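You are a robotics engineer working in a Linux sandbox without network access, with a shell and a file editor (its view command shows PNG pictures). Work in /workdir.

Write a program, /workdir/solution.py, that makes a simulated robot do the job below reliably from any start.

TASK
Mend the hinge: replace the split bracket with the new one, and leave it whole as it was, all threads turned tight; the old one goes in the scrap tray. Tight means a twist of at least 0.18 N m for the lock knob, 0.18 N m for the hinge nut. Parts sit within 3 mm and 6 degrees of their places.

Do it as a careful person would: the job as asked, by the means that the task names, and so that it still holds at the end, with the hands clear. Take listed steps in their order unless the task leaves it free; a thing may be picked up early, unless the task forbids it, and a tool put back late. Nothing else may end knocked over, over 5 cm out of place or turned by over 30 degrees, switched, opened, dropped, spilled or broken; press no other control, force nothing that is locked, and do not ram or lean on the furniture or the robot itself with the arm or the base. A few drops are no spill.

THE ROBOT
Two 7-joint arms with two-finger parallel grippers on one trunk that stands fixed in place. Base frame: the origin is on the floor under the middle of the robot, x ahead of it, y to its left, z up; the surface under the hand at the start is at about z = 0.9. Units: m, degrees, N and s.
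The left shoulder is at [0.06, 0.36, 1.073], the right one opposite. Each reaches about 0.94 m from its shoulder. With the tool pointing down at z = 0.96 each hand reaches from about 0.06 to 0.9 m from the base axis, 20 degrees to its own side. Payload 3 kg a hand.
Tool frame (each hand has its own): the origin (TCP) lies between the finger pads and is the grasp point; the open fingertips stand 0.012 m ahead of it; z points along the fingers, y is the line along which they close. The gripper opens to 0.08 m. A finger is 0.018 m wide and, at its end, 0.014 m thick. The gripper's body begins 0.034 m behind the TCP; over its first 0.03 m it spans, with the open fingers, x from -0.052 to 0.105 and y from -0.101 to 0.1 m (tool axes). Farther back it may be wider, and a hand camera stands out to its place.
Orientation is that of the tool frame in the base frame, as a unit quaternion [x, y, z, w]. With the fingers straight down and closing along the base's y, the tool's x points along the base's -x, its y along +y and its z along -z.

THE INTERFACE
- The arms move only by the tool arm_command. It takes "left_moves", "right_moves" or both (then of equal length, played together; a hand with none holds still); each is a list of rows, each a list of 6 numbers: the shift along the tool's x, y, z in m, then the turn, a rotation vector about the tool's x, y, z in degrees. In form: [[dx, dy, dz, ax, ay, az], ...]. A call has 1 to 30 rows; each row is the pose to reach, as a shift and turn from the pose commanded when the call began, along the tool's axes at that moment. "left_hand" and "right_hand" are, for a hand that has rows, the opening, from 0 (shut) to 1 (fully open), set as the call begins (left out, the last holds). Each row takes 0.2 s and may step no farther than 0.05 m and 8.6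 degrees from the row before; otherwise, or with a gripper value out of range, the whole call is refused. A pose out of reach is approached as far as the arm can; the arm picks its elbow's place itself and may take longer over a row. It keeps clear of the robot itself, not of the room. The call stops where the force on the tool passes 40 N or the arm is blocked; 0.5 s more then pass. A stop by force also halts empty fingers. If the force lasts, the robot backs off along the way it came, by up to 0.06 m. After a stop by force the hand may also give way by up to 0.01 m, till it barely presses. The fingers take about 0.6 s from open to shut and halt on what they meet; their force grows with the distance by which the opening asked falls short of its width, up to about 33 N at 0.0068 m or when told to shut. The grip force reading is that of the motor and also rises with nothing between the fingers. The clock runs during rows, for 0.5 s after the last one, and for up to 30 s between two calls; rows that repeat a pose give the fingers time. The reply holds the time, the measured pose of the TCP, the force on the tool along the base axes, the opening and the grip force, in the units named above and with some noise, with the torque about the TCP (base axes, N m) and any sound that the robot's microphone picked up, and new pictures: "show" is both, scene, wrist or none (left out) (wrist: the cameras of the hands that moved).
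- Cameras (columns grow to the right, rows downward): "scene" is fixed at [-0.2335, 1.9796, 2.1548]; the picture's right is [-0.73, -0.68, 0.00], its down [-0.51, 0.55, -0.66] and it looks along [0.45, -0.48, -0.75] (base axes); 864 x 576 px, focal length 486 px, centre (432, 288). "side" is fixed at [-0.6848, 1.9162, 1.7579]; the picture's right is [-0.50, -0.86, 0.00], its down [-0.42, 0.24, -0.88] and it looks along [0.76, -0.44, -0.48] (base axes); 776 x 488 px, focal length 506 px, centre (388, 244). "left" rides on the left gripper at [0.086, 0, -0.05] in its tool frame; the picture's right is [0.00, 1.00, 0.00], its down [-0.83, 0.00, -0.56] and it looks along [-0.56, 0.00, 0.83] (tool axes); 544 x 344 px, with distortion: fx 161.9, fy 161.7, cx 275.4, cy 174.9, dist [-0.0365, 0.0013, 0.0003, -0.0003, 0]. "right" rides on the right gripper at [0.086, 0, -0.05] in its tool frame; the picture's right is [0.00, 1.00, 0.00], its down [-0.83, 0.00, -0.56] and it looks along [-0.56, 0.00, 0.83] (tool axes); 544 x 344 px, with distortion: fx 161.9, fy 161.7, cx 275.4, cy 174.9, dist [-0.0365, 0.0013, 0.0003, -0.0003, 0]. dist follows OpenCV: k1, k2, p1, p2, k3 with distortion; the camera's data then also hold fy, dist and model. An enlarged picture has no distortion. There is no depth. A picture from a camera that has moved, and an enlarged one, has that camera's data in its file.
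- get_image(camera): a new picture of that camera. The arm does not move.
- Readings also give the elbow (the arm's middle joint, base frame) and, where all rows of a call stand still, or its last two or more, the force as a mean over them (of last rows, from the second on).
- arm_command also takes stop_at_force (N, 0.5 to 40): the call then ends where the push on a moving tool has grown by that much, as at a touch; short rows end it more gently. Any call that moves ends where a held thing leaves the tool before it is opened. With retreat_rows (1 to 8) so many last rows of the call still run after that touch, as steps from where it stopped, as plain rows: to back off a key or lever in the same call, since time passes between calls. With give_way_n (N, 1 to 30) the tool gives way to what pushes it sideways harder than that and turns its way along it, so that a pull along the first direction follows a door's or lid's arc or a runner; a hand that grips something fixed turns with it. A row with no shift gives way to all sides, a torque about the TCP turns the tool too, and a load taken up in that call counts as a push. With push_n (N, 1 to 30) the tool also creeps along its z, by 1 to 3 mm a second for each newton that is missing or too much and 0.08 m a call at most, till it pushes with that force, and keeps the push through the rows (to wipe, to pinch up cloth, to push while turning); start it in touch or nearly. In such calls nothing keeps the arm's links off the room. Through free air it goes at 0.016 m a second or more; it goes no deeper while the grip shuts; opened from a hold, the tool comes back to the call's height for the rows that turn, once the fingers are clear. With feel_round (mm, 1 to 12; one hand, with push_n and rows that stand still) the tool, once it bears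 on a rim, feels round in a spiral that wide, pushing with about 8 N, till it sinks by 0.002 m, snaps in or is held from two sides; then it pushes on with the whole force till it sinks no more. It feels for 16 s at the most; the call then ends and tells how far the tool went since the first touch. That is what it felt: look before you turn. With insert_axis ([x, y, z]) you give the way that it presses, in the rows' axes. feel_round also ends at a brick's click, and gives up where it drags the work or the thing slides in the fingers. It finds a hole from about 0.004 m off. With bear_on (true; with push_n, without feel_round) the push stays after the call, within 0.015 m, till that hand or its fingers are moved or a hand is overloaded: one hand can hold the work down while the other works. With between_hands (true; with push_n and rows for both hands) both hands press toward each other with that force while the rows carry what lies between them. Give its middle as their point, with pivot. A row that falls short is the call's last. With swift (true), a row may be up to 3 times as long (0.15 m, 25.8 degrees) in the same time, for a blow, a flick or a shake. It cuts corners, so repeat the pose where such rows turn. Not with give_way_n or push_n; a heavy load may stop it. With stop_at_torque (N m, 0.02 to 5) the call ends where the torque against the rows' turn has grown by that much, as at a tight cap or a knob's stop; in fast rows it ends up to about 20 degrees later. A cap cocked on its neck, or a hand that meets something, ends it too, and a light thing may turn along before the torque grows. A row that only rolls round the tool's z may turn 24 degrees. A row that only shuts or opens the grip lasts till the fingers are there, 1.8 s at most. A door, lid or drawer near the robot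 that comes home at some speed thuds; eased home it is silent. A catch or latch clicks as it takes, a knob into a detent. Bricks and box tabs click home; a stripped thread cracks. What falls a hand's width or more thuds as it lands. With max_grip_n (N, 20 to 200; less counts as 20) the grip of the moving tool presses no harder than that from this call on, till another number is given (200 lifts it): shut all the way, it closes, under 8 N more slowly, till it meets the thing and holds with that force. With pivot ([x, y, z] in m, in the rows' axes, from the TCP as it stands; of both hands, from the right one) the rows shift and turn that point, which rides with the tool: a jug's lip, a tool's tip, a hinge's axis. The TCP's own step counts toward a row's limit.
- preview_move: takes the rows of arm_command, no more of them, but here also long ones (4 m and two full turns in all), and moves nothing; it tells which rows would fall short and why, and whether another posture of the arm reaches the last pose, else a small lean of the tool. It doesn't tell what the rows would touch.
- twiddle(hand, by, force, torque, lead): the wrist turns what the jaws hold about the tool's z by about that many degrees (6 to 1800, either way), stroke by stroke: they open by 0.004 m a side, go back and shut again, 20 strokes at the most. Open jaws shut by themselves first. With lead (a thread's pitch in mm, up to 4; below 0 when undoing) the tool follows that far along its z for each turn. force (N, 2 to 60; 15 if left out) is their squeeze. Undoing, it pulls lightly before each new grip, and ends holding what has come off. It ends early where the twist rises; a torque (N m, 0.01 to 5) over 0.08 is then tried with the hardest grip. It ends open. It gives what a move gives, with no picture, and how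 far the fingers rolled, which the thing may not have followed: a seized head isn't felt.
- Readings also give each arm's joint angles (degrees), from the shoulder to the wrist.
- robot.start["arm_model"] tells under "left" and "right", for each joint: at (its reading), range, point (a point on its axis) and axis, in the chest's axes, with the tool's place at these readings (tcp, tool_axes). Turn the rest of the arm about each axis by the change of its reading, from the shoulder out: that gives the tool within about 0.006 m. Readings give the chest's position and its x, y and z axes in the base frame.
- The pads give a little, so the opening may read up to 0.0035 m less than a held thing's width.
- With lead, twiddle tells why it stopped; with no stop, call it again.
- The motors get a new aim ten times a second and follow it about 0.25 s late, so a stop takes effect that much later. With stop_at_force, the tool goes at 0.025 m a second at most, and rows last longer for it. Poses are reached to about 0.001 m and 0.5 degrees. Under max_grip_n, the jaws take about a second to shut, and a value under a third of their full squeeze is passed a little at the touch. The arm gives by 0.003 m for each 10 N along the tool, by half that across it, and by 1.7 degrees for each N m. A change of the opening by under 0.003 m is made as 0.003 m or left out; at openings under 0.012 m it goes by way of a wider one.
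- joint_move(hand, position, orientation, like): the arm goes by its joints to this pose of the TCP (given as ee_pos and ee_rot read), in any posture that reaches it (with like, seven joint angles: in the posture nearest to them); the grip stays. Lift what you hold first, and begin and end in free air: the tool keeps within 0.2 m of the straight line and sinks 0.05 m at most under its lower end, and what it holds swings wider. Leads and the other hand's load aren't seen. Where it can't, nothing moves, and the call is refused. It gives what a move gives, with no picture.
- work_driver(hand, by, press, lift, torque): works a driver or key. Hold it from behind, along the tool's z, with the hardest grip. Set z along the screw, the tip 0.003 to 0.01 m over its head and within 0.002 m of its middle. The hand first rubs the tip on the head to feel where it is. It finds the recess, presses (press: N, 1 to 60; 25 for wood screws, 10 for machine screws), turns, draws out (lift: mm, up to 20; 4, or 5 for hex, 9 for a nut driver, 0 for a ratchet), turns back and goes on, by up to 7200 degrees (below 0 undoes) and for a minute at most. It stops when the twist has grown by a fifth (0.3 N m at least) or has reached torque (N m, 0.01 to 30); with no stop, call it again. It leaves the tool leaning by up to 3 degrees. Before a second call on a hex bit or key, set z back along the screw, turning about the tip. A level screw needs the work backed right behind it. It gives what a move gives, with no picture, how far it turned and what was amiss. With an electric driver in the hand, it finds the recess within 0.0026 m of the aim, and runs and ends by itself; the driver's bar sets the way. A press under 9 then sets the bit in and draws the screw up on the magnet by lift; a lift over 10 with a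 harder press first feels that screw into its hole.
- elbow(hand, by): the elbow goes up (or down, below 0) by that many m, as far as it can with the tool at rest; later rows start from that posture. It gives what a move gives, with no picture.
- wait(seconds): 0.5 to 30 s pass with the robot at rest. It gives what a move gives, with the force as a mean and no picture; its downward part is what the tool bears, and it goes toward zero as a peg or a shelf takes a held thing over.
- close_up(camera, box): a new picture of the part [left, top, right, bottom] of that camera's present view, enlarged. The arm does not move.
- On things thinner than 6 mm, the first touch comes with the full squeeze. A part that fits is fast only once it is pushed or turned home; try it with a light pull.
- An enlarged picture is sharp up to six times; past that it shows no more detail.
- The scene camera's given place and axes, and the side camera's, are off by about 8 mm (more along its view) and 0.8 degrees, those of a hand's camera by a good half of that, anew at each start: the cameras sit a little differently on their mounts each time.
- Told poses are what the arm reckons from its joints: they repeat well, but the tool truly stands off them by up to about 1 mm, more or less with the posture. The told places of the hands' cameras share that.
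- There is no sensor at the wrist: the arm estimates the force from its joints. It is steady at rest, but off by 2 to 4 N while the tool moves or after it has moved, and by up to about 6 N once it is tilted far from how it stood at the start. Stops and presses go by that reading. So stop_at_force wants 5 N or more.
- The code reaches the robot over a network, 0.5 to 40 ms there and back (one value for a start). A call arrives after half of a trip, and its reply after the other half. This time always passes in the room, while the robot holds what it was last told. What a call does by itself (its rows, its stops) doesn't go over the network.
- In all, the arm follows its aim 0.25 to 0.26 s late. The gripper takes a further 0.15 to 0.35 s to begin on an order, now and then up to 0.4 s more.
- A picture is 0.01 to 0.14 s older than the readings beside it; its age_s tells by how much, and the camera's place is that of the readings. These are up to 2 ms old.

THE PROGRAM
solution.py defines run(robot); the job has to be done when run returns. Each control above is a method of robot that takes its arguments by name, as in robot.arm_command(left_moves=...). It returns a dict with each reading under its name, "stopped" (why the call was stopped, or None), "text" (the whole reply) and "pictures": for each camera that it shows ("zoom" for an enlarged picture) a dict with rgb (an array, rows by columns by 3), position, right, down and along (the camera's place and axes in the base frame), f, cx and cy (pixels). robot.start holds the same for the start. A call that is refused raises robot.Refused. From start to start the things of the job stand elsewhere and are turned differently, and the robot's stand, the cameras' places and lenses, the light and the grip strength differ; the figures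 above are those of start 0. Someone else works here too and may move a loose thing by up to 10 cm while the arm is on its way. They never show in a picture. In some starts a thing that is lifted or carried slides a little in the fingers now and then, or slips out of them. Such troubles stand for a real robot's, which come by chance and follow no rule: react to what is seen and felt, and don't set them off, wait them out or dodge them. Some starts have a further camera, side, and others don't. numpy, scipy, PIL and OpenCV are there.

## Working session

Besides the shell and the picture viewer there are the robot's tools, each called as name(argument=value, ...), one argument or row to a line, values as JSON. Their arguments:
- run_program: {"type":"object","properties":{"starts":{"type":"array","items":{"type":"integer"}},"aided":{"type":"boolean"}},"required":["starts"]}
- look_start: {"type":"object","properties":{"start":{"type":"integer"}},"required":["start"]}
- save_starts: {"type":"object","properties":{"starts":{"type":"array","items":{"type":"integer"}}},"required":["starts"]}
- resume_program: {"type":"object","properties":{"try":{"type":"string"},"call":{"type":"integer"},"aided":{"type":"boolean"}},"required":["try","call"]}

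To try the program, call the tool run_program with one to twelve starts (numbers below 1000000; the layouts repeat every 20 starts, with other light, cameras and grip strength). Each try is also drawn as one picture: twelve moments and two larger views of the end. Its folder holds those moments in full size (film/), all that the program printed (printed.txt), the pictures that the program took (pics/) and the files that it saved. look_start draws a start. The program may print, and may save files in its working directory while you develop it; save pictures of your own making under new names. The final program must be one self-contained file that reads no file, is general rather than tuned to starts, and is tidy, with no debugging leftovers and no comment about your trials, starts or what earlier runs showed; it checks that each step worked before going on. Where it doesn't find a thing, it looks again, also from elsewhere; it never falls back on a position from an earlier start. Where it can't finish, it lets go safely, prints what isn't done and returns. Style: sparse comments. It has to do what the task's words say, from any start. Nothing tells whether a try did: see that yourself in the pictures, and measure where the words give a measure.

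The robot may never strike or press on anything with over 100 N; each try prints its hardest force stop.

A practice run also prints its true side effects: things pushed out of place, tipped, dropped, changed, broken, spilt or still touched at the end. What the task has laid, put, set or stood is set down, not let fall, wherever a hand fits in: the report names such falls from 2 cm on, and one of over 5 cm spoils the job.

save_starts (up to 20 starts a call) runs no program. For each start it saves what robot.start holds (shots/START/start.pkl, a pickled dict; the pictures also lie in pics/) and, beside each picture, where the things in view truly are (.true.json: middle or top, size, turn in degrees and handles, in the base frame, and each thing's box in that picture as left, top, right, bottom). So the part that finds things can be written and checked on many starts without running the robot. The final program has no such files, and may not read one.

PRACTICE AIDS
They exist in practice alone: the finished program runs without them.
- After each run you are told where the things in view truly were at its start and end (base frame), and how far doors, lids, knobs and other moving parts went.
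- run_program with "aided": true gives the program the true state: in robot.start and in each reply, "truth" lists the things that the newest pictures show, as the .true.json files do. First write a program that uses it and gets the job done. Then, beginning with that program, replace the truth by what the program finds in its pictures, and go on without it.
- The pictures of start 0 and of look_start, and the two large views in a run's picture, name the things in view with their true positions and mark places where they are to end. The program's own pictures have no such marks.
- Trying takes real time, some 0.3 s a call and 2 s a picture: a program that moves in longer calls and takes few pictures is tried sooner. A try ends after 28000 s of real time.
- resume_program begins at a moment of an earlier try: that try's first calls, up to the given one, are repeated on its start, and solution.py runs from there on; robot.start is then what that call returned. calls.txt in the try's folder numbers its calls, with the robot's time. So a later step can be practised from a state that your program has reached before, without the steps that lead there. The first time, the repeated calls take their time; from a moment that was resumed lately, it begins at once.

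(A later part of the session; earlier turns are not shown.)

```bash
cd /workdir && cp devsol.py solution.py && cat dev.py
```

```text
# ---- development logging ----
import pickle, time, traceback
np.set_printoptions(precision=4, suppress=True, linewidth=220)
_L, _D = open('log.txt', 'w'), open('data.pkl', 'wb')
S = dict(n=0, t=0, truth=[], step='', ev=[], out=[])
def log(*a): print(*a, file=_L, flush=True)
def P(p): return 'None' if p is None else '[%.4f %.4f %.4f | %.1f %.1f %.1f]' % tuple(p)
def true_of(name, pose):
    n = {'new bracket': 'bracket'}.get(name, name.replace('inner ', '').replace('outer ', ''))
    c = [t for t in S['truth'] if t['name'] == n and 'centre' in t]
    if not c or pose is None: return ''
    t = min(c, key=lambda t: np.linalg.norm(np.array(t['centre'][:2]) - pose[:2]))
    return ' TRUE %s yaw %s tilt %s' % (t['centre'], t['yaw'], t.get('tilt'))
class Spy:
    def __init__(s, r): s.r, s.start, s.Refused = r, r.start, r.Refused
    def arm_command(s, **kw):
        n = 'left' if 'left_moves' in kw else 'right'
        S['n'] += 1
        o = s.r.arm_command(**kw); S['t'] = o['time_s']
        rows = kw.pop(n + '_moves')
        p = posed(o[n + '_ee_pos'], Rotation.from_quat(o[n + '_ee_rot']).as_matrix() @ DOWN)
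        snd = [l for l in o['text'].split('\n') if 'sound' in l.lower() or 'heard' in l.lower()]
        log('  #%d %.0fs %s %dr' % (S['n'], S['t'], n[0], len(rows)), np.round(np.array(rows[-1]) * [1e3, 1e3, 1e3, 1, 1, 1], 1).tolist(),
            {k.replace('stop_at_', '').replace(n + '_', ''): round(v, 2) for k, v in kw.items()} or '', '->', P(p), 'w%.1f' % (1000 * o[n + '_grip_width']),
            'F', np.round(o[n + '_force'], 0).tolist(), 'M%.2f' % o[n + '_moment'][2], 'J%d,%d,%d' % tuple(o[n + '_joint angles'][0:5:2]), (o['stopped'] or '')[:60], *snd)
        return o
    def joint_move(s, **kw):
        S['n'] += 1; S['ev'].append('#%d jm' % S['n'])
        try: o = s.r.joint_move(**kw)
        except s.Refused as e: log('  #%d JOINT refused' % S['n'], e); raise
        log('  #%d JOINT' % S['n'], kw['hand'], o[kw['hand'] + '_joint angles'], o['stopped']); return o
    def pic(s, o):
        S['n'] += 1; S['truth'] = o.get('truth', []); S['o'] = o
        if S.setdefault('keys', 0) < 1: S['keys'] = 1; log('keys', list(o))
        return o
    def get_image(s, **kw): return s.pic(s.r.get_image(**kw))
    def close_up(s, **kw): return s.pic(s.r.close_up(**kw))
def hook(cls, name, after, before=None):
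    f = getattr(cls, name)
    def g(self, *a, **k):
        if before: before(self, *a, **k)
        o = f(self, *a, **k)
        if after: after(self, o, *a, **k)
        return o
    setattr(cls, name, g)
def _see(arm, v, *a):
    d = dict(v.picture); d['rgb'] = cv2.imencode('.png', d['rgb'])[1]
    pickle.dump(dict(tag='%d' % S['n'], n=S['n'], arm=arm.name, pic=d, truth=S['truth'], tool=v.tool, mount=arm.mount, hinge=arm.hinge,
                     hold=arm.hold, load=arm.load and arm.load.name, step=S['step']), _D); _D.flush()
    log('  #%d picture' % S['n'])
hook(Arm, 'see', _see)
_ff, _fr = fit_flat, fit_free
def fit_flat(*a, **k):
    o = _ff(*a, **k); S['score'] = o[0]; S['fit'] = o[1]; return o
def fit_free(*a, **k):
    o = _fr(*a, **k); S['score'] = o[0][0]; S['fit'] = o[0][1]; return o
_fa = fit_any
def fit_any(*a, **k):
    o = _fa(*a, **k); b = max(o, key=lambda x: x[0]); log('ANY %.2f' % b[0], P(b[1]), 'flat %.2f' % S['score']); return o
def mid(part, p): return None if p is None else then(p, part.shape.middle + at(z=part.shape.height / 2))
hook(Job, 'sight', lambda j, o, part, *a: log('SIGHT', part.name, '%.2f' % S['score'], 'LOST' * (o is None), P(S['fit']), 'was', P(part.pose), 'mid', mid(part, S['fit'])[:3], true_of(part.name, S['fit'])))
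hook(Job, 'survey', lambda j, o, part, g, *a: log('EXAMINE', part.name, '%.2f%s' % (S['score'], '-' * (o is None)), P(S['fit'] if o is None else o), 'guess', P(g), 'mid', mid(part, S['fit'] if o is None else o)[:3], true_of(part.name, S['fit'] if o is None else o)))
hook(Arm, 'check_hold', lambda a, o: log('HOLD', a.load.name, o, '%.2f' % S['score'], P(a.hold), 'was', P(S['hold']), 'mid', mid(a.load, a.load_pose())[:3], true_of(a.load.name, a.load_pose())), lambda a: S.update(hold=a.hold))
hook(Job, 'calibrate', lambda j, o, a, h: log('CAL', a.name, o, a.mount, P(a.hinge)))
hook(Job, 'press', lambda j, o, g, f: log('PRESS gap %.4f' % o, 'load', P(j.arm.load_pose()), 'goal', P(g)))
hook(Arm, 'twist', lambda a, o, *x: log('TWIST %.2f' % o))
hook(Arm, 'pulls_free', lambda a, o: log('FREE', o))
hook(Job, 'note_seat', lambda j, o, p: log('HINGE', j.arm.name, P(j.arm.hinge)))
hook(Job, 'take', None, lambda j, p, g: log('TAKE', p.name, j.arm.name, g[[0, 3, 4]].tolist(), P(p.pose)))
hook(Job, 'rake', None, lambda j, p: (log('RAKE', p.name, P(p.pose)), S['ev'].append('#%d rake' % S['n'])))
hook(Job, 'roll', lambda j, o, p: log('TURNED', P(p.pose), 'w %.4f' % j.arm.width))
hook(Job, 'put_off', lambda j, o, p: o and (log('LANE put off', p.name), S['ev'].append('off')))
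hook(Job, 'turn_up', None, lambda j, p, t: (log('TURN_UP', p.name, P(p.pose)), S['ev'].append('#%d turn' % S['n'])))
hook(Job, 'make_room', None, lambda j, p: log('LANE room', p.name))
def _step(j, step, *a):
    S['step'] = j.steps[0][0] if j.steps else 'end'; log('STEP', S['step'], '/', step.__name__, 'cpu %.0f' % time.process_time())
hook(Job, 'persist', None, _step)
def _mishap(e, *a):
    Exception.__init__(e, *a); log('MISHAP', a[0]); S['ev'].append('#%d %s' % (S['n'], str(a[0]).replace('the ', '')[:44]))
    if len(S['ev']) > 16: raise Unfinished('too many mishaps (dev)')
Mishap.__init__ = _mishap
def run(robot):
    try:
        Job(Spy(robot)).run()
    except Exception:
        log(traceback.format_exc()); print(traceback.format_exc()[-300:])
    print('t %.0f' % S['t'], '; '.join(S['ev'])[:420])
```

run_program(
  starts=[110,111,112,113,114,115,116,117,118,119,105,103],
  aided=true,
)

```text
start 110: the program ran to its end; ended at 1065 s after 668 calls; force stops 0; side effects: none; picture: runs/015_start110/film.png
truly, at the start (base frame, m): bracket middle [0.494, 0.295, 0.914], turned 45.0 degrees; spacer block middle [0.555, 0.047, 0.959], turned -90.0 degrees; handle arm middle [0.555, -0.114, 0.963], turned -90.0 degrees; hinge cheek middle [0.555, 0.014, 0.974], turned -90.0 degrees; lock knob middle [0.555, -0.042, 0.99], turned -90.0 degrees; hinge nut middle [0.555, 0.018, 0.986], turned -90.0 degrees; hinge nut middle [0.555, 0.076, 0.986], turned -90.0 degrees; split bracket middle [0.555, 0.037, 0.934], turned -90.0 degrees; hinge scrap top [0.49, -0.39, 0.904], turned -90.0 degrees; scrap tray middle [0.49, -0.39, 0.915], turned -90.0 degrees; sanding block middle [0.72, -0.3, 0.915], turned -10.0 degrees; hinge stand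 middle [0.555, 0.015, 0.943], turned -90.0 degrees; black filler strip middle [0.75, -0.196, 0.907], turned 9.0 degrees; black filler strip middle [0.75, -0.174, 0.907], turned 6.0 degrees; black filler strip middle [0.75, -0.152, 0.907], turned 3.0 degrees; pale plywood board middle [0.75, -0.163, 0.903], turned -90.0 degrees
truly, at the end (base frame, m): bracket middle [0.554, 0.037, 0.934], turned -90.0 degrees; friction ring middle [0.555, -0.04, 0.952], turned -90.0 degrees; spacer block middle [0.554, 0.047, 0.959], turned -90.0 degrees; handle arm middle [0.554, -0.114, 0.963], turned -90.0 degrees; hinge cheek middle [0.554, 0.014, 0.974], turned -90.0 degrees; lock knob middle [0.556, -0.04, 0.989], turned -11.0 degrees; hinge nut middle [0.555, 0.018, 0.986], turned 78.0 degrees; hinge nut middle [0.555, 0.076, 0.986], turned -20.0 degrees; split bracket middle [0.491, -0.391, 0.918], turned -90.0 degrees; hinge scrap top [0.49, -0.39, 0.904], turned -90.0 degrees; vice jaw middle [0.423, 0.775, 0.977], slid to 0.0 (shut 0.0, open 0.08); scrap tray middle [0.49, -0.39, 0.915], turned -90.0 degrees; vice screw bar middle [0.312, 0.775, 0.952], turned to 0.0 degrees (shut 0.0, open 200.0); centre punch middle [0.698, 0.5, 0.906], turned -10.0 degrees
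truly, parts that move: vice jaw slides from 0 (shut) to 80 (open) mm: 0 at the start, 0 to 0 on the way, 0 at the end; vice screw bar turns from 0 (shut) to 200 (open) degrees: 0 at the start, 0 to 0 on the way, 0 at the end; welder switch turns from -25 (shut) to 25 (open) degrees: -25 at the start, -25 to -25 on the way, -25 at the end
The hinge is mended and the split bracket lies in the scrap tray.
t 1060 #149 jm; #429 rake; #668 jm

start 111: the program ran to its end; ended at 942 s after 578 calls; force stops 0; side effects: none; picture: runs/015_start111/film.png
truly, at the start (base frame, m): bracket middle [0.478, 0.469, 0.914], turned -135.0 degrees; spacer block middle [0.505, 0.097, 0.959], turned -90.0 degrees; handle arm middle [0.505, -0.064, 0.963], turned -90.0 degrees; hinge cheek middle [0.505, 0.064, 0.974], turned -90.0 degrees; lock knob middle [0.505, 0.008, 0.99], turned -90.0 degrees; hinge nut middle [0.505, 0.068, 0.986], turned -90.0 degrees; hinge nut middle [0.505, 0.126, 0.986], turned -90.0 degrees; split bracket middle [0.505, 0.087, 0.934], turned -90.0 degrees; hinge scrap top [0.44, -0.34, 0.904], turned -90.0 degrees; sanding block middle [0.67, -0.25, 0.915], turned -10.0 degrees; black filler strip middle [0.7, -0.146, 0.907], turned 9.0 degrees; black filler strip middle [0.7, -0.124, 0.907], turned 6.0 degrees; scrap tray middle [0.44, -0.34, 0.915], turned -90.0 degrees; black filler strip middle [0.7, -0.102, 0.907], turned 3.0 degrees; pale plywood board middle [0.7, -0.113, 0.903], turned -90.0 degrees; black filler strip middle [0.7, -0.08, 0.907], turned 0.0 degrees
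truly, at the end (base frame, m): bracket middle [0.505, 0.088, 0.934], turned -90.0 degrees; friction ring middle [0.505, 0.011, 0.952], turned -90.0 degrees; spacer block middle [0.505, 0.097, 0.959], turned -90.0 degrees; handle arm middle [0.505, -0.063, 0.963], turned -90.0 degrees; hinge cheek middle [0.505, 0.063, 0.974], turned -90.0 degrees; lock knob middle [0.506, 0.01, 0.989], turned 24.0 degrees; hinge nut middle [0.505, 0.068, 0.986], turned -56.0 degrees; hinge nut middle [0.505, 0.126, 0.986], turned -5.0 degrees; split bracket middle [0.44, -0.341, 0.918], turned -90.0 degrees; hinge scrap top [0.44, -0.34, 0.904], turned -90.0 degrees; scrap tray middle [0.44, -0.34, 0.915], turned -90.0 degrees; vice jaw middle [0.373, 0.825, 0.977], slid to 0.0 (shut 0.0, open 0.08); vice screw bar middle [0.262, 0.825, 0.952], turned to 0.0 degrees (shut 0.0, open 200.0); centre punch middle [0.648, 0.55, 0.906], turned -10.0 degrees; burred long bolt middle [0.68, 0.49, 0.906], turned 5.0 degrees
truly, parts that move: vice jaw slides from 0 (shut) to 80 (open) mm: 0 at the start, 0 to 0 on the way, 0 at the end; vice screw bar turns from 0 (shut) to 200 (open) degrees: 0 at the start, 0 to 0 on the way, 0 at the end
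The hinge is mended and the split bracket lies in the scrap tray.
t 936 #377 out of reach; #381 jm; #578 jm

start 112: the program ran to its end; ended at 918 s after 586 calls; force stops 0; side effects: none; picture: runs/015_start112/film.png
truly, at the start (base frame, m): bracket middle [0.57, 0.475, 0.914], turned 96.0 degrees; spacer block middle [0.605, 0.147, 0.959], turned -90.0 degrees; handle arm middle [0.605, -0.014, 0.963], turned -90.0 degrees; hinge cheek middle [0.605, 0.114, 0.974], turned -90.0 degrees; lock knob middle [0.605, 0.058, 0.99], turned -90.0 degrees; hinge nut middle [0.605, 0.118, 0.986], turned -90.0 degrees; hinge nut middle [0.605, 0.176, 0.986], turned -90.0 degrees; split bracket middle [0.605, 0.137, 0.934], turned -90.0 degrees; hinge scrap top [0.54, -0.29, 0.904], turned -90.0 degrees; sanding block middle [0.77, -0.2, 0.915], turned -10.0 degrees; black filler strip middle [0.8, -0.096, 0.907], turned 9.0 degrees; black filler strip middle [0.8, -0.074, 0.907], turned 6.0 degrees; black filler strip middle [0.8, -0.052, 0.907], turned 3.0 degrees; pale plywood board middle [0.8, -0.063, 0.903], turned -90.0 degrees; black filler strip middle [0.8, -0.03, 0.907], turned 0.0 degrees; scrap tray middle [0.54, -0.29, 0.915], turned -90.0 degrees
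truly, at the end (base frame, m): bracket middle [0.605, 0.137, 0.934], turned -90.0 degrees; friction ring middle [0.605, 0.06, 0.952], turned -89.0 degrees; spacer block middle [0.605, 0.147, 0.959], turned -90.0 degrees; handle arm middle [0.605, -0.014, 0.963], turned -89.0 degrees; hinge cheek middle [0.606, 0.114, 0.974], turned -90.0 degrees; lock knob middle [0.606, 0.06, 0.989], turned 4.0 degrees; hinge nut middle [0.605, 0.118, 0.986], turned 120.0 degrees; hinge nut middle [0.605, 0.176, 0.986], turned 150.0 degrees; split bracket middle [0.542, -0.292, 0.918], turned -90.0 degrees; hinge scrap top [0.54, -0.29, 0.904], turned -90.0 degrees; scrap tray middle [0.54, -0.29, 0.915], turned -90.0 degrees; vice screw bar middle [0.362, 0.875, 0.952], turned to 0.0 degrees (shut 0.0, open 200.0); vice jaw middle [0.473, 0.875, 0.977], slid to 0.0 (shut 0.0, open 0.08)
truly, parts that move: vice screw bar turns from 0 (shut) to 200 (open) degrees: 0 at the start, 0 to 0 on the way, 0 at the end; vice jaw slides from 0 (shut) to 80 (open) mm: 0 at the start, 0 to 0 on the way, 0 at the end
The hinge is mended and the split bracket lies in the scrap tray.
t 918

start 113: the program ran to its end; ended at 1148 s after 671 calls; force stops 0; side effects: none; picture: runs/015_start113/film.png
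truly, at the start (base frame, m): bracket middle [0.596, 0.352, 0.914], turned -66.0 degrees; spacer block middle [0.655, 0.047, 0.959], turned -90.0 degrees; handle arm middle [0.655, -0.113, 0.963], turned -90.0 degrees; hinge cheek middle [0.655, 0.014, 0.974], turned -90.0 degrees; lock knob middle [0.655, -0.041, 0.99], turned -90.0 degrees; hinge nut middle [0.655, 0.018, 0.986], turned -90.0 degrees; hinge nut middle [0.655, 0.076, 0.986], turned -90.0 degrees; split bracket middle [0.655, 0.037, 0.934], turned -90.0 degrees; hinge scrap top [0.59, -0.39, 0.904], turned -90.0 degrees; scrap tray middle [0.59, -0.39, 0.915], turned -90.0 degrees; sanding block middle [0.82, -0.3, 0.915], turned -10.0 degrees
truly, at the end (base frame, m): bracket middle [0.655, 0.038, 0.934], turned -90.0 degrees; friction ring middle [0.655, -0.04, 0.952], turned -90.0 degrees; spacer block middle [0.655, 0.047, 0.959], turned -90.0 degrees; handle arm middle [0.654, -0.114, 0.963], turned -90.0 degrees; hinge cheek middle [0.655, 0.014, 0.974], turned -90.0 degrees; lock knob middle [0.656, -0.039, 0.989], turned 40.0 degrees; hinge nut middle [0.655, 0.018, 0.986], turned -55.0 degrees; hinge nut middle [0.655, 0.076, 0.986], turned 139.0 degrees; split bracket middle [0.592, -0.391, 0.918], turned -90.0 degrees; hinge scrap top [0.59, -0.39, 0.904], turned -90.0 degrees; vice screw bar middle [0.412, 0.775, 0.952], turned to 0.0 degrees (shut 0.0, open 200.0); vice jaw middle [0.523, 0.775, 0.977], slid to 0.0 (shut 0.0, open 0.08); scrap tray middle [0.59, -0.39, 0.915], turned -90.0 degrees
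truly, parts that move: vice screw bar turns from 0 (shut) to 200 (open) degrees: 0 at the start, 0 to 0 on the way, 0 at the end; vice jaw slides from 0 (shut) to 80 (open) mm: 0 at the start, 0 to 0 on the way, 0 at the end
The hinge is mended and the split bracket lies in the scrap tray.
t 1148 #58 jm; #198 slipped out of fingers; off; #323 rake; #348 rake

start 114: the program ran to its end; ended at 1009 s after 664 calls; force stops 0; side effects: none; picture: runs/015_start114/film.png
truly, at the start (base frame, m): bracket middle [0.569, 0.468, 0.914], turned 61.0 degrees; friction ring middle [0.655, 0.06, 0.952], turned -90.0 degrees; spacer block middle [0.655, 0.147, 0.959], turned -90.0 degrees; handle arm middle [0.655, -0.014, 0.963], turned -90.0 degrees; hinge cheek middle [0.655, 0.114, 0.974], turned -90.0 degrees; lock knob middle [0.655, 0.058, 0.99], turned -90.0 degrees; hinge nut middle [0.655, 0.118, 0.986], turned -90.0 degrees; hinge nut middle [0.655, 0.176, 0.986], turned -90.0 degrees; split bracket middle [0.655, 0.137, 0.934], turned -90.0 degrees; hinge scrap top [0.59, -0.29, 0.904], turned -90.0 degrees; scrap tray middle [0.59, -0.29, 0.915], turned -90.0 degrees; sanding block middle [0.82, -0.2, 0.915], turned -10.0 degrees; cracked cart bracket middle [0.83, 0.351, 0.919], turned -82.0 degrees; hinge stand middle [0.655, 0.115, 0.943], turned -90.0 degrees; black filler strip middle [0.85, -0.096, 0.907], turned 9.0 degrees; black filler strip middle [0.85, -0.074, 0.907], turned 6.0 degrees
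truly, at the end (base frame, m): bracket middle [0.655, 0.137, 0.934], turned -90.0 degrees; friction ring middle [0.654, 0.06, 0.952], turned -90.0 degrees; spacer block middle [0.655, 0.146, 0.959], turned -90.0 degrees; handle arm middle [0.655, -0.014, 0.963], turned -90.0 degrees; hinge cheek middle [0.654, 0.113, 0.974], turned -90.0 degrees; lock knob middle [0.656, 0.06, 0.989], turned 3.0 degrees; hinge nut middle [0.655, 0.118, 0.986], turned 154.0 degrees; hinge nut middle [0.655, 0.176, 0.986], turned 153.0 degrees; split bracket middle [0.591, -0.29, 0.918], turned -90.0 degrees; hinge scrap top [0.59, -0.29, 0.904], turned -90.0 degrees; scrap tray middle [0.59, -0.29, 0.915], turned -90.0 degrees; vice screw bar middle [0.412, 0.875, 0.952], turned to 0.0 degrees (shut 0.0, open 200.0)
truly, parts that move: vice screw bar turns from 0 (shut) to 200 (open) degrees: 0 at the start, 0 to 0 on the way, 0 at the end; vice jaw slides from 0 (shut) to 80 (open) mm: 0 at the start, 0 to 0 on the way, 0 at the end
The hinge is mended and the split bracket lies in the scrap tray.
t 1010 #59 jm; #261 jm; #300 new bracket isn't where it was; #493 slipped out of fingers

start 115: the program ran to its end; ended at 945 s after 596 calls; force stops 0; side effects: none; picture: runs/015_start115/film.png
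truly, at the start (base frame, m): bracket middle [0.57, 0.301, 0.914], turned 40.0 degrees; spacer block middle [0.655, -0.003, 0.959], turned -90.0 degrees; handle arm middle [0.655, -0.163, 0.963], turned -90.0 degrees; hinge cheek middle [0.655, -0.036, 0.974], turned -90.0 degrees; lock knob middle [0.655, -0.091, 0.99], turned -90.0 degrees; hinge nut middle [0.655, -0.032, 0.986], turned -90.0 degrees; hinge nut middle [0.655, 0.026, 0.986], turned -90.0 degrees; split bracket middle [0.655, -0.013, 0.934], turned -90.0 degrees; hinge scrap top [0.59, -0.44, 0.904], turned -90.0 degrees; scrap tray middle [0.59, -0.44, 0.915], turned -90.0 degrees; hinge stand middle [0.655, -0.035, 0.943], turned -90.0 degrees; sanding block middle [0.82, -0.35, 0.915], turned -10.0 degrees
truly, at the end (base frame, m): bracket middle [0.655, -0.013, 0.934], turned -90.0 degrees; friction ring middle [0.656, -0.09, 0.952], turned -90.0 degrees; spacer block middle [0.655, -0.003, 0.959], turned -90.0 degrees; handle arm middle [0.656, -0.163, 0.963], turned -90.0 degrees; hinge cheek middle [0.655, -0.037, 0.974], turned -90.0 degrees; lock knob middle [0.656, -0.091, 0.989], turned -34.0 degrees; hinge nut middle [0.655, -0.032, 0.986], turned -83.0 degrees; hinge nut middle [0.655, 0.026, 0.986], turned -1.0 degrees; split bracket middle [0.592, -0.441, 0.918], turned -90.0 degrees; hinge scrap top [0.59, -0.44, 0.904], turned -90.0 degrees; vice screw bar middle [0.412, 0.725, 0.952], turned to 0.0 degrees (shut 0.0, open 200.0); vice jaw middle [0.523, 0.725, 0.977], slid to 0.0 (shut 0.0, open 0.08); scrap tray middle [0.59, -0.44, 0.915], turned -90.0 degrees
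truly, parts that move: vice screw bar turns from 0 (shut) to 200 (open) degrees: 0 at the start, 0 to 0 on the way, 0 at the end; vice jaw slides from 0 (shut) to 80 (open) mm: 0 at the start, 0 to 0 on the way, 0 at the end
The hinge is mended and the split bracket lies in the scrap tray.
t 945 #377 handle arm isn't where it was

start 116: the program ran to its end; ended at 914 s after 569 calls; force stops 1, the hardest at 40 N; side effects: none; picture: runs/015_start116/film.png
truly, at the start (base frame, m): bracket middle [0.342, 0.447, 0.914], turned -77.0 degrees; spacer block middle [0.455, 0.147, 0.959], turned -90.0 degrees; handle arm middle [0.455, -0.013, 0.963], turned -90.0 degrees; hinge cheek middle [0.455, 0.114, 0.974], turned -90.0 degrees; lock knob middle [0.455, 0.059, 0.99], turned -90.0 degrees; hinge nut middle [0.455, 0.118, 0.986], turned -90.0 degrees; hinge nut middle [0.455, 0.176, 0.986], turned -90.0 degrees; split bracket middle [0.455, 0.137, 0.934], turned -90.0 degrees; hinge scrap top [0.39, -0.29, 0.904], turned -90.0 degrees; hinge stand middle [0.455, 0.115, 0.943], turned -90.0 degrees; black filler strip middle [0.65, -0.03, 0.907], turned 0.0 degrees; black filler strip middle [0.65, -0.052, 0.907], turned 3.0 degrees; black filler strip middle [0.65, -0.074, 0.907], turned 6.0 degrees; pale plywood board middle [0.65, -0.063, 0.903], turned -90.0 degrees; black filler strip middle [0.65, -0.096, 0.907], turned 9.0 degrees; sanding block middle [0.62, -0.2, 0.915], turned -10.0 degrees
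truly, at the end (base frame, m): bracket middle [0.455, 0.137, 0.934], turned -90.0 degrees; spacer block middle [0.456, 0.147, 0.959], turned -90.0 degrees; handle arm middle [0.456, -0.014, 0.963], turned -90.0 degrees; hinge cheek middle [0.455, 0.113, 0.974], turned -90.0 degrees; lock knob middle [0.456, 0.06, 0.989], turned -11.0 degrees; hinge nut middle [0.455, 0.118, 0.986], turned -72.0 degrees; hinge nut middle [0.455, 0.176, 0.986], turned -10.0 degrees; split bracket middle [0.392, -0.291, 0.918], turned -90.0 degrees; hinge scrap top [0.39, -0.29, 0.904], turned -90.0 degrees; scrap tray middle [0.39, -0.29, 0.915], turned -90.0 degrees; centre punch middle [0.598, 0.6, 0.906], turned -10.0 degrees; burred long bolt middle [0.63, 0.54, 0.906], turned 5.0 degrees; vice jaw middle [0.323, 0.875, 0.977], slid to 0.0 (shut 0.0, open 0.08); cracked cart bracket middle [0.63, 0.351, 0.919], turned -82.0 degrees
truly, parts that move: vice jaw slides from 0 (shut) to 80 (open) mm: 0 at the start, 0 to 0 on the way, 0 at the end
The hinge is mended and the split bracket lies in the scrap tray.
t 914

start 117: the program ran to its end; ended at 1035 s after 667 calls; force stops 1, the hardest at 40 N; side effects: none; picture: runs/015_start117/film.png
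truly, at the start (base frame, m): bracket middle [0.5, 0.429, 0.914], turned 65.0 degrees; spacer block middle [0.605, 0.097, 0.959], turned -90.0 degrees; handle arm middle [0.605, -0.064, 0.963], turned -90.0 degrees; hinge cheek middle [0.605, 0.064, 0.974], turned -90.0 degrees; lock knob middle [0.605, 0.008, 0.99], turned -90.0 degrees; hinge nut middle [0.605, 0.068, 0.986], turned -90.0 degrees; hinge nut middle [0.605, 0.126, 0.986], turned -90.0 degrees; split bracket middle [0.605, 0.087, 0.934], turned -90.0 degrees; hinge scrap top [0.54, -0.34, 0.904], turned -90.0 degrees; sanding block middle [0.77, -0.25, 0.915], turned -10.0 degrees; scrap tray middle [0.54, -0.34, 0.915], turned -90.0 degrees; black filler strip middle [0.8, -0.146, 0.907], turned 9.0 degrees; black filler strip middle [0.8, -0.124, 0.907], turned 6.0 degrees; black filler strip middle [0.8, -0.102, 0.907], turned 3.0 degrees; pale plywood board middle [0.8, -0.113, 0.903], turned -90.0 degrees; black filler strip middle [0.8, -0.08, 0.907], turned 0.0 degrees
truly, at the end (base frame, m): bracket middle [0.605, 0.087, 0.934], turned -90.0 degrees; friction ring middle [0.605, 0.01, 0.952], turned 147.0 degrees; spacer block middle [0.605, 0.097, 0.959], turned -90.0 degrees; handle arm middle [0.605, -0.064, 0.963], turned -90.0 degrees; hinge cheek middle [0.606, 0.064, 0.974], turned -90.0 degrees; lock knob middle [0.606, 0.01, 0.989], turned 1.0 degrees; hinge nut middle [0.605, 0.068, 0.986], turned -47.0 degrees; hinge nut middle [0.605, 0.126, 0.986], turned 174.0 degrees; split bracket middle [0.542, -0.341, 0.918], turned -90.0 degrees; hinge scrap top [0.54, -0.34, 0.904], turned -90.0 degrees; scrap tray middle [0.54, -0.34, 0.915], turned -90.0 degrees; vice screw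 bar middle [0.362, 0.825, 0.952], turned to 0.0 degrees (shut 0.0, open 200.0); vice jaw middle [0.473, 0.825, 0.977], slid to 0.0 (shut 0.0, open 0.08)
truly, parts that move: vice screw bar turns from 0 (shut) to 200 (open) degrees: 0 at the start, 0 to 0 on the way, 0 at the end; vice jaw slides from 0 (shut) to 80 (open) mm: 0 at the start, 0 to 0 on the way, 0 at the end
The hinge is mended and the split bracket lies in the scrap tray.
t 1035 #91 slipped out of fingers; #373 slipped out of fingers; #392 jm; #603 slipped out of fingers

start 118: the program ran to its end; ended at 1009 s after 632 calls; force stops 0; side effects: none; picture: runs/015_start118/film.png
truly, at the start (base frame, m): bracket middle [0.535, 0.223, 0.914], turned -80.0 degrees; spacer block middle [0.655, 0.047, 0.959], turned -90.0 degrees; handle arm middle [0.655, -0.114, 0.963], turned -90.0 degrees; hinge cheek middle [0.655, 0.014, 0.974], turned -90.0 degrees; lock knob middle [0.655, -0.042, 0.99], turned -90.0 degrees; hinge nut middle [0.655, 0.018, 0.986], turned -90.0 degrees; hinge nut middle [0.655, 0.076, 0.986], turned -90.0 degrees; split bracket middle [0.655, 0.037, 0.934], turned -90.0 degrees; hinge scrap top [0.59, -0.39, 0.904], turned -90.0 degrees; scrap tray middle [0.59, -0.39, 0.915], turned -90.0 degrees; hinge stand middle [0.655, 0.015, 0.943], turned -90.0 degrees
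truly, at the end (base frame, m): bracket middle [0.655, 0.037, 0.934], turned -90.0 degrees; friction ring middle [0.656, -0.041, 0.952], turned -90.0 degrees; spacer block middle [0.655, 0.046, 0.959], turned -90.0 degrees; handle arm middle [0.655, -0.114, 0.963], turned -90.0 degrees; hinge cheek middle [0.655, 0.013, 0.974], turned -90.0 degrees; lock knob middle [0.656, -0.04, 0.989], turned 27.0 degrees; hinge nut middle [0.655, 0.018, 0.986], turned -169.0 degrees; hinge nut middle [0.655, 0.076, 0.986], turned 158.0 degrees; split bracket middle [0.592, -0.391, 0.918], turned -90.0 degrees; hinge scrap top [0.59, -0.39, 0.904], turned -90.0 degrees; vice screw bar middle [0.412, 0.775, 0.952], turned to 0.0 degrees (shut 0.0, open 200.0); vice jaw middle [0.523, 0.775, 0.977], slid to 0.0 (shut 0.0, open 0.08); scrap tray middle [0.59, -0.39, 0.915], turned -90.0 degrees
truly, parts that move: vice screw bar turns from 0 (shut) to 200 (open) degrees: 0 at the start, 0 to 0 on the way, 0 at the end; vice jaw slides from 0 (shut) to 80 (open) mm: 0 at the start, 0 to 0 on the way, 0 at the end
The hinge is mended and the split bracket lies in the scrap tray.
t 1003 #58 jm; #415 slipped out of fingers; #632 jm

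start 119: the program ran to its end; ended at 899 s after 575 calls; force stops 0; side effects: none; picture: runs/015_start119/film.png
truly, at the start (base frame, m): bracket middle [0.424, 0.411, 0.914], turned 84.0 degrees; friction ring middle [0.555, 0.01, 0.952], turned -90.0 degrees; spacer block middle [0.555, 0.097, 0.959], turned -90.0 degrees; handle arm middle [0.555, -0.064, 0.963], turned -90.0 degrees; hinge cheek middle [0.555, 0.064, 0.974], turned -90.0 degrees; lock knob middle [0.555, 0.008, 0.99], turned -90.0 degrees; hinge nut middle [0.555, 0.068, 0.986], turned -90.0 degrees; hinge nut middle [0.555, 0.126, 0.986], turned -90.0 degrees; split bracket middle [0.555, 0.087, 0.934], turned -90.0 degrees; hinge scrap top [0.49, -0.34, 0.904], turned -90.0 degrees; hinge stand middle [0.555, 0.065, 0.943], turned -90.0 degrees; cracked cart bracket middle [0.73, 0.301, 0.919], turned -82.0 degrees; sanding block middle [0.72, -0.25, 0.915], turned -10.0 degrees; black filler strip middle [0.75, -0.146, 0.907], turned 9.0 degrees; black filler strip middle [0.75, -0.124, 0.907], turned 6.0 degrees; black filler strip middle [0.75, -0.102, 0.907], turned 3.0 degrees
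truly, at the end (base frame, m): bracket middle [0.555, 0.086, 0.934], turned -90.0 degrees; friction ring middle [0.555, 0.01, 0.952], turned -90.0 degrees; spacer block middle [0.556, 0.096, 0.959], turned -90.0 degrees; handle arm middle [0.556, -0.064, 0.963], turned -90.0 degrees; hinge cheek middle [0.555, 0.063, 0.974], turned -90.0 degrees; lock knob middle [0.556, 0.01, 0.989], turned -1.0 degrees; hinge nut middle [0.555, 0.068, 0.986], turned -14.0 degrees; hinge nut middle [0.555, 0.126, 0.986], turned -17.0 degrees; split bracket middle [0.491, -0.342, 0.918], turned -89.0 degrees; hinge scrap top [0.49, -0.34, 0.904], turned -90.0 degrees; scrap tray middle [0.49, -0.34, 0.915], turned -90.0 degrees; vice jaw middle [0.423, 0.825, 0.977], slid to 0.0 (shut 0.0, open 0.08); vice screw bar middle [0.312, 0.825, 0.952], turned to 0.0 degrees (shut 0.0, open 200.0); centre punch middle [0.698, 0.55, 0.906], turned -10.0 degrees
truly, parts that move: vice jaw slides from 0 (shut) to 80 (open) mm: 0 at the start, 0 to 0 on the way, 0 at the end; vice screw bar turns from 0 (shut) to 200 (open) degrees: 0 at the start, 0 to 0 on the way, 0 at the end
The hinge is mended and the split bracket lies in the scrap tray.
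t 900

start 105: the program ran to its end; ended at 2747 s after 1164 calls; force stops 1, the hardest at 40 N; side effects: none; picture: runs/015_start105/film.png
truly, at the start (base frame, m): bracket middle [0.681, -0.117, 0.914], turned 83.0 degrees; friction ring middle [0.605, -0.09, 0.952], turned -90.0 degrees; spacer block middle [0.605, -0.003, 0.959], turned -90.0 degrees; handle arm middle [0.605, -0.163, 0.963], turned -90.0 degrees; hinge cheek middle [0.605, -0.036, 0.974], turned -90.0 degrees; lock knob middle [0.605, -0.091, 0.99], turned -90.0 degrees; hinge nut middle [0.605, -0.032, 0.986], turned -90.0 degrees; hinge nut middle [0.605, 0.026, 0.986], turned -90.0 degrees; split bracket middle [0.605, -0.013, 0.934], turned -90.0 degrees; hinge scrap top [0.54, -0.44, 0.904], turned -90.0 degrees; scrap tray middle [0.54, -0.44, 0.915], turned -90.0 degrees; hinge stand middle [0.605, -0.035, 0.943], turned -90.0 degrees; cracked cart bracket middle [0.78, 0.201, 0.919], turned -82.0 degrees; sanding block middle [0.77, -0.35, 0.915], turned -10.0 degrees
truly, at the end (base frame, m): bracket middle [0.601, 0.131, 0.963], turned -45.0 degrees; friction ring middle [0.52, -0.175, 0.904], turned 180.0 degrees; spacer block middle [0.491, 0.082, 0.911], turned 180.0 degrees; handle arm middle [0.457, -0.223, 0.91], turned -90.0 degrees; hinge cheek middle [0.459, -0.035, 0.904], turned -90.0 degrees; lock knob middle [0.498, 0.199, 0.911], turned -108.0 degrees; hinge nut middle [0.48, 0.134, 0.908], turned 170.0 degrees; hinge nut middle [0.52, 0.133, 0.908], turned 172.0 degrees; split bracket middle [0.481, -0.442, 0.918], turned -95.0 degrees; hinge scrap top [0.508, -0.446, 0.904], turned -98.0 degrees; vice screw bar middle [0.362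, 0.725, 0.952], turned to 0.0 degrees (shut 0.0, open 200.0); vice jaw middle [0.473, 0.725, 0.977], slid to 0.0 (shut 0.0, open 0.08); scrap tray middle [0.508, -0.446, 0.915], turned -98.0 degrees
truly, parts that move: vice screw bar turns from 0 (shut) to 200 (open) degrees: 0 at the start, 0 to 0 on the way, 0 at the end; vice jaw slides from 0 (shut) to 80 (open) mm: 0 at the start, 0 to 0 on the way, 0 at the end; welder switch turns from -25 (shut) to 25 (open) degrees: -25 at the start, -25 to -25 on the way, -25 at the end
Stopped: the new bracket wasn't found. Not done: fit the new bracket, fit the friction ring, fit the spacer block, fit the handle arm, fit the hinge cheek, fit the lock knob, fit the inner hinge nut, fit the outer hinge nut.
t 2747 #54 jm; #233 slipped out of fingers; #358 slipped out of fingers; #659 rake; #820 rake; #872 fingers met something at new bracket

start 103: the program ran to its end; ended at 998 s after 635 calls; force stops 0; side effects: none; picture: runs/015_start103/film.png
truly, at the start (base frame, m): bracket middle [0.36, 0.39, 0.914], turned 136.0 degrees; spacer block middle [0.455, 0.097, 0.959], turned -90.0 degrees; handle arm middle [0.455, -0.064, 0.963], turned -90.0 degrees; hinge cheek middle [0.455, 0.064, 0.974], turned -90.0 degrees; lock knob middle [0.455, 0.008, 0.99], turned -90.0 degrees; hinge nut middle [0.455, 0.068, 0.986], turned -90.0 degrees; hinge nut middle [0.455, 0.126, 0.986], turned -90.0 degrees; split bracket middle [0.455, 0.087, 0.934], turned -90.0 degrees; hinge scrap top [0.39, -0.34, 0.904], turned -90.0 degrees; black filler strip middle [0.65, -0.146, 0.907], turned 9.0 degrees; sanding block middle [0.62, -0.25, 0.915], turned -10.0 degrees; black filler strip middle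 [0.65, -0.124, 0.907], turned 6.0 degrees; black filler strip middle [0.65, -0.102, 0.907], turned 3.0 degrees; pale plywood board middle [0.65, -0.113, 0.903], turned -90.0 degrees; black filler strip middle [0.65, -0.08, 0.907], turned 0.0 degrees; cracked cart bracket middle [0.63, 0.301, 0.919], turned -82.0 degrees
truly, at the end (base frame, m): bracket middle [0.455, 0.087, 0.934], turned -90.0 degrees; friction ring middle [0.456, 0.01, 0.952], turned -90.0 degrees; spacer block middle [0.456, 0.097, 0.959], turned -90.0 degrees; handle arm middle [0.455, -0.064, 0.963], turned -90.0 degrees; hinge cheek middle [0.456, 0.063, 0.974], turned -90.0 degrees; lock knob middle [0.456, 0.011, 0.989], turned 32.0 degrees; hinge nut middle [0.455, 0.068, 0.986], turned -60.0 degrees; hinge nut middle [0.455, 0.126, 0.986], turned -21.0 degrees; split bracket middle [0.391, -0.341, 0.918], turned -90.0 degrees; hinge scrap top [0.39, -0.34, 0.904], turned -90.0 degrees; scrap tray middle [0.39, -0.34, 0.915], turned -90.0 degrees; vice jaw middle [0.323, 0.825, 0.977], slid to 0.0 (shut 0.0, open 0.08); centre punch middle [0.598, 0.55, 0.906], turned -10.0 degrees; burred long bolt middle [0.63, 0.49, 0.906], turned 5.0 degrees; vice screw bar middle [0.212, 0.825, 0.952], turned to 0.0 degrees (shut 0.0, open 200.0); cracked cart bracket middle [0.63, 0.301, 0.919], turned -82.0 degrees
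truly, parts that move: vice jaw slides from 0 (shut) to 80 (open) mm: 0 at the start, 0 to 0 on the way, 0 at the end; vice screw bar turns from 0 (shut) to 200 (open) degrees: 0 at the start, 0 to 0 on the way, 0 at the end
The hinge is mended and the split bracket lies in the scrap tray.
t 998 #175 jm
```

```bash
cd /workdir; cat ev4.py | head -30; for r in runs/015_*; do echo -n "${r:14} "; grep -h TWIST $r/log.txt | awk '{printf "%s ",$2}'; echo; done; grep -n "limit\|passed" runs/015_start11[67]/log.txt | cut -c1-260; python3 ev4.py 015_start105 'new bracket|gather' 150 | cut -c1-170 | head -70
```

```text
import sys,re
d=sys.argv[1]; pat=sys.argv[2] if len(sys.argv)>2 else ''; n=0; on=False; w=int(sys.argv[3]) if len(sys.argv)>3 else 170
for l in open(f'runs/{d}/log.txt'):
    m=re.match(r'  #(\d+)',l)
    if m: n=int(m[1])
    if l.startswith('STEP'): on=bool(re.search(pat,l.split('/')[0]))
    if on and re.match(r'DROP|MISHAP|EXAMINE|ANY|RAKE|TURN|LANE|FAIL|RESULT|TAKE|SIGHT.*LOST|HOLD.*False|  #\d+ JOINT',l):
        l=l.strip(); l=re.sub(r' guess \[[^\]]*\]','',l); l=re.sub(r'(?<![\d.])-?0\.0(?![\d])','0',l)
        l=re.sub(r'(?<![\d.])0\.(\d\d\d)(\d)',r'\1',l); l=re.sub(r'(?<![\d.])1\.(\d\d\d)(\d)',r'1\1',l); l=re.sub(r'(\d)\.\d\b',r'\1',l)
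        l=re.sub(r'(outer |inner |hinge |lock |friction |split |new | block| arm)','',l); l=' '.join(l.replace(',','').split())
        print(n,l[:w])
103 0.28 0.16 0.13 0.23 0.47 
105 
110 0.59 0.30 0.32 
111 0.59 0.23 0.46 
112 0.54 0.18 0.28 0.25 
113 0.48 0.25 0.27 
114 0.67 -0.00 0.13 0.12 0.17 0.12 0.25 0.13 0.29 
115 0.48 0.21 0.23 0.31 
116 0.14 0.68 0.28 0.23 
117 0.50 0.20 0.32 0.26 
118 0.04 0.76 0.15 0.09 0.35 0.26 
119 0.38 0.29 0.38 
runs/015_start116/log.txt:416:  #317 509s l 4r [0.0, 0.0, 75.0, 0.0, -0.0, 0.0] {'force': 15.0} -> [0.4548 0.1294 0.9543 | -90.0 -0.0 -0.3] w34.8 F [0.0, 3.0, 1.0] M0.04 J87,-57,-11 stopped in row 4 (left hand): the force on the tool passed i
runs/015_start117/log.txt:262:  #211 374s l 2r [-0.0, -0.0, 39.0, 0.0, 0.0, 0.0] {'force': 7} -> [0.5187 0.2992 0.9233 | 36.5 0.1 -0.2] w40.7 F [1.0, 0.0, 0.0] M0.01 J122,-115,2 stopped in row 2 (left hand): the force on the tool passed i
50 EXAMINE bracket 0.89 [690 -040 900 | -97 0 0] mid [ 681 -116 914] TRUE [0.681 -0.117 0.914] yaw 83 tilt 0
323 TAKE bracket right [0.11 180 0] [690 -040 900 | -97 0 0]
346 TAKE bracket left [0.07 180 0] [615 276 900 | 179 0 0]
358 MISHAP slipped out of the fingers
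366 ANY 0.55 [589 -078 951 | 84 -9 -90] flat 0.38
366 EXAMINE bracket 0.38- [647 086 944 | 135 0 0] mid [592 0.14 958] TRUE [0.601 0.131 0.963] yaw -45 tilt 92
373 ANY 0.42 [451 002 953 | 81 -12 8] flat 0.28
373 EXAMINE bracket 0.28- [479 085 911 | 82 0 0] mid [489 161 925] TRUE [0.601 0.131 0.963] yaw -45 tilt 92
380 ANY 0.52 [552 193 955 | -48 0 0] flat 0.25
380 EXAMINE bracket 0.25- [716 062 902 | 93 0 0] mid [712 138 916] TRUE [0.601 0.131 0.963] yaw -45 tilt 92
387 ANY 0.47 [449 -078 907 | 83 -14 50] flat 0.40
387 EXAMINE bracket 0.40- [519 -103 911 | 95 -6 3] mid [ 513 -0.029 934] TRUE [0.601 0.131 0.963] yaw -45 tilt 92
395 ANY 0.46 [595 -088 903 | 89 0 31] flat 0.29
395 EXAMINE bracket 0.29- [682 -112 916 | 84 0 0] mid [ 689 -036 930] TRUE [0.601 0.131 0.963] yaw -45 tilt 92
404 ANY 0.53 [633 357 933 | -125 -30 -29] flat 0.29
404 EXAMINE bracket 0.29- [509 268 916 | 83 0 0] mid [518 344 0.93 ] TRUE [0.601 0.131 0.963] yaw -45 tilt 92
411 ANY 0.44 [780 162 911 | 90 0 -19] flat 0.36
411 EXAMINE bracket 0.36- [703 260 902 | 82 0 0] mid [713 336 916] TRUE [0.601 0.131 0.963] yaw -45 tilt 92
419 ANY 0.44 [588 -065 927 | -91 -5 -36] flat 0.28
419 EXAMINE bracket 0.28- [512 -290 911 | 91 0 0] mid [ 511 -213 925] TRUE [0.601 0.131 0.963] yaw -45 tilt 92
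426 ANY 0.44 [625 -056 930 | -88 15 38] flat 0.24
426 EXAMINE bracket 0.24- [707 -278 919 | 92 0 0] mid [ 704 -201 933] TRUE [0.601 0.131 0.963] yaw -45 tilt 92
435 ANY 0.50 [445 348 942 | 89 2 -87] flat 0.37
435 EXAMINE bracket 0.37- [489 420 922 | 90 0 0] mid [489 497 936] TRUE [0.601 0.131 0.963] yaw -45 tilt 92
442 ANY 0.39 [733 474 944 | -1 2 -102] flat 0.24
442 EXAMINE bracket 0.24- [696 445 911 | 93 0 0] mid [691 522 925] TRUE [0.601 0.131 0.963] yaw -45 tilt 92
450 ANY 0.57 [541 -402 905 | -90 0 0] flat 0.43
450 EXAMINE bracket 0.43 [541 -402 905 | -90 0 0] mid [ 541 -479 919] TRUE [0.601 0.131 0.963] yaw -45 tilt 92
457 ANY 0.52 [542 -401 904 | -90 0 0] flat 0.52
457 EXAMINE bracket 0.52- [542 -401 903 | -90 0 0] mid [ 541 -478 917] TRUE [0.601 0.131 0.963] yaw -45 tilt 92
464 ANY 0.44 [783 -347 1019 | 94 37 3] flat 0.20
464 EXAMINE bracket 0.20- [685 -482 905 | 85 0 0] mid [ 0.691 -405 919] TRUE [0.601 0.131 0.963] yaw -45 tilt 92
471 ANY 0.60 [541 -402 905 | -90 0 0] flat 0.15
471 EXAMINE bracket 0.15 [542 -401 900 | -90 0 0] mid [ 542 -477 914] TRUE [0.601 0.131 0.963] yaw -45 tilt 92
478 ANY 0.52 [541 -401 903 | -90 0 0] flat 0.52
478 EXAMINE bracket 0.52- [542 -401 903 | -90 0 0] mid [ 541 -478 917] TRUE [0.601 0.131 0.963] yaw -45 tilt 92
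485 ANY 0.40 [887 -503 938 | -179 -4 -88] flat 0.28
485 EXAMINE bracket 0.28- [710 -640 916 | 92 0 0] mid [ 707 -563 930] TRUE [0.601 0.131 0.963] yaw -45 tilt 92
496 ANY 0.52 [756 275 927 | -82 3 -99] flat 0.47
496 EXAMINE bracket 0.47- [769 277 903 | -82 0 0] mid [779 201 917] TRUE [0.601 0.131 0.963] yaw -45 tilt 92
506 ANY 0.55 [456 032 903 | -85 4 21] flat 0.52
506 EXAMINE bracket 0.52- [458 -067 906 | 88 4 -6] mid [459 009 914] TRUE [0.601 0.131 0.963] yaw -45 tilt 92
517 ANY 0.50 [457 -077 895 | 87 -15 -3] flat 0.36
517 EXAMINE bracket 0.36- [462 037 911 | -94 0 0] mid [ 456 -038 925] TRUE [0.601 0.131 0.963] yaw -45 tilt 92
530 ANY 0.53 [448 -219 939 | 87 -7 -87] flat 0.23
530 EXAMINE bracket 0.23- [454 -130 903 | 88 0 0] mid [ 456 -053 917] TRUE [0.601 0.131 0.963] yaw -45 tilt 92
543 ANY 0.44 [760 275 925 | -91 -5 -48] flat 0.30
543 EXAMINE bracket 0.30- [707 108 903 | 135 0 0] mid [652 162 917] TRUE [0.601 0.131 0.963] yaw -45 tilt 92
553 ANY 0.56 [756 275 926 | -82 3 -96] flat 0.47
553 EXAMINE bracket 0.47 [756 275 926 | -82 3 -96] mid [779 201 920] TRUE [0.601 0.131 0.963] yaw -45 tilt 92
562 ANY 0.36 [767 274 913 | -82 0 0] flat 0.37
562 EXAMINE bracket 0.37- [755 275 926 | -82 3 -96] mid [779 201 920] TRUE [0.601 0.131 0.963] yaw -45 tilt 92
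572 ANY 0.50 [782 278 927 | -81 4 90] flat 0.44
572 EXAMINE bracket 0.44- [774 235 897 | -81 0 0] mid [785 159 911] TRUE [0.601 0.131 0.963] yaw -45 tilt 92
582 ANY 0.48 [457 -069 903 | 88 0 0] flat 0.57
582 EXAMINE bracket 0.57- [456 -086 880 | 91 -6 5] mid [ 456 -011 903] TRUE [0.601 0.131 0.963] yaw -45 tilt 92
591 ANY 0.56 [546 -511 909 | 90 -12 -12] flat 0.22
591 EXAMINE bracket 0.22- [577 -328 890 | -90 -6 6] mid [ 575 -0.403 913] TRUE [0.601 0.131 0.963] yaw -45 tilt 92
602 ANY 0.48 [550 189 943 | -46 -3 10] flat 0.30
602 EXAMINE bracket 0.30- [656 108 905 | 136 0 0] mid [601 161 919] TRUE [0.601 0.131 0.963] yaw -45 tilt 92
611 ANY 0.47 [738 221 929 | -145 -37 -16] flat 0.25
611 EXAMINE bracket 0.25- [525 243 904 | -46 0 0] mid [577 187 918] TRUE [0.601 0.131 0.963] yaw -45 tilt 92
621 ANY 0.58 [436 -099 920 | -87 0 88] flat 0.31
621 EXAMINE bracket 0.31- [467 -156 900 | -88 2 15] mid [ 465 -233 911] TRUE [0.601 0.131 0.963] yaw -45 tilt 92
629 ANY 0.61 [542 -514 901 | 91 -9 -1] flat 0.37
629 EXAMINE bracket 0.37- [579 -404 904 | -92 0 0] mid [ 575 -480 918] TRUE [0.601 0.131 0.963] yaw -45 tilt 92
637 ANY 0.59 [541 -513 900 | 91 -8 0] flat 0.57
637 EXAMINE bracket 0.57 [541 -403 900 | -89 0 0] mid [ 542 -479 914] TRUE [0.601 0.131 0.963] yaw -45 tilt 92
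644 ANY 0.51 [541 -401 904 | -90 0 0] flat 0.52
644 EXAMINE bracket 0.52- [541 -401 904 | -90 0 0] mid [ 541 -478 918] TRUE [0.601 0.131 0.963] yaw -45 tilt 92
```

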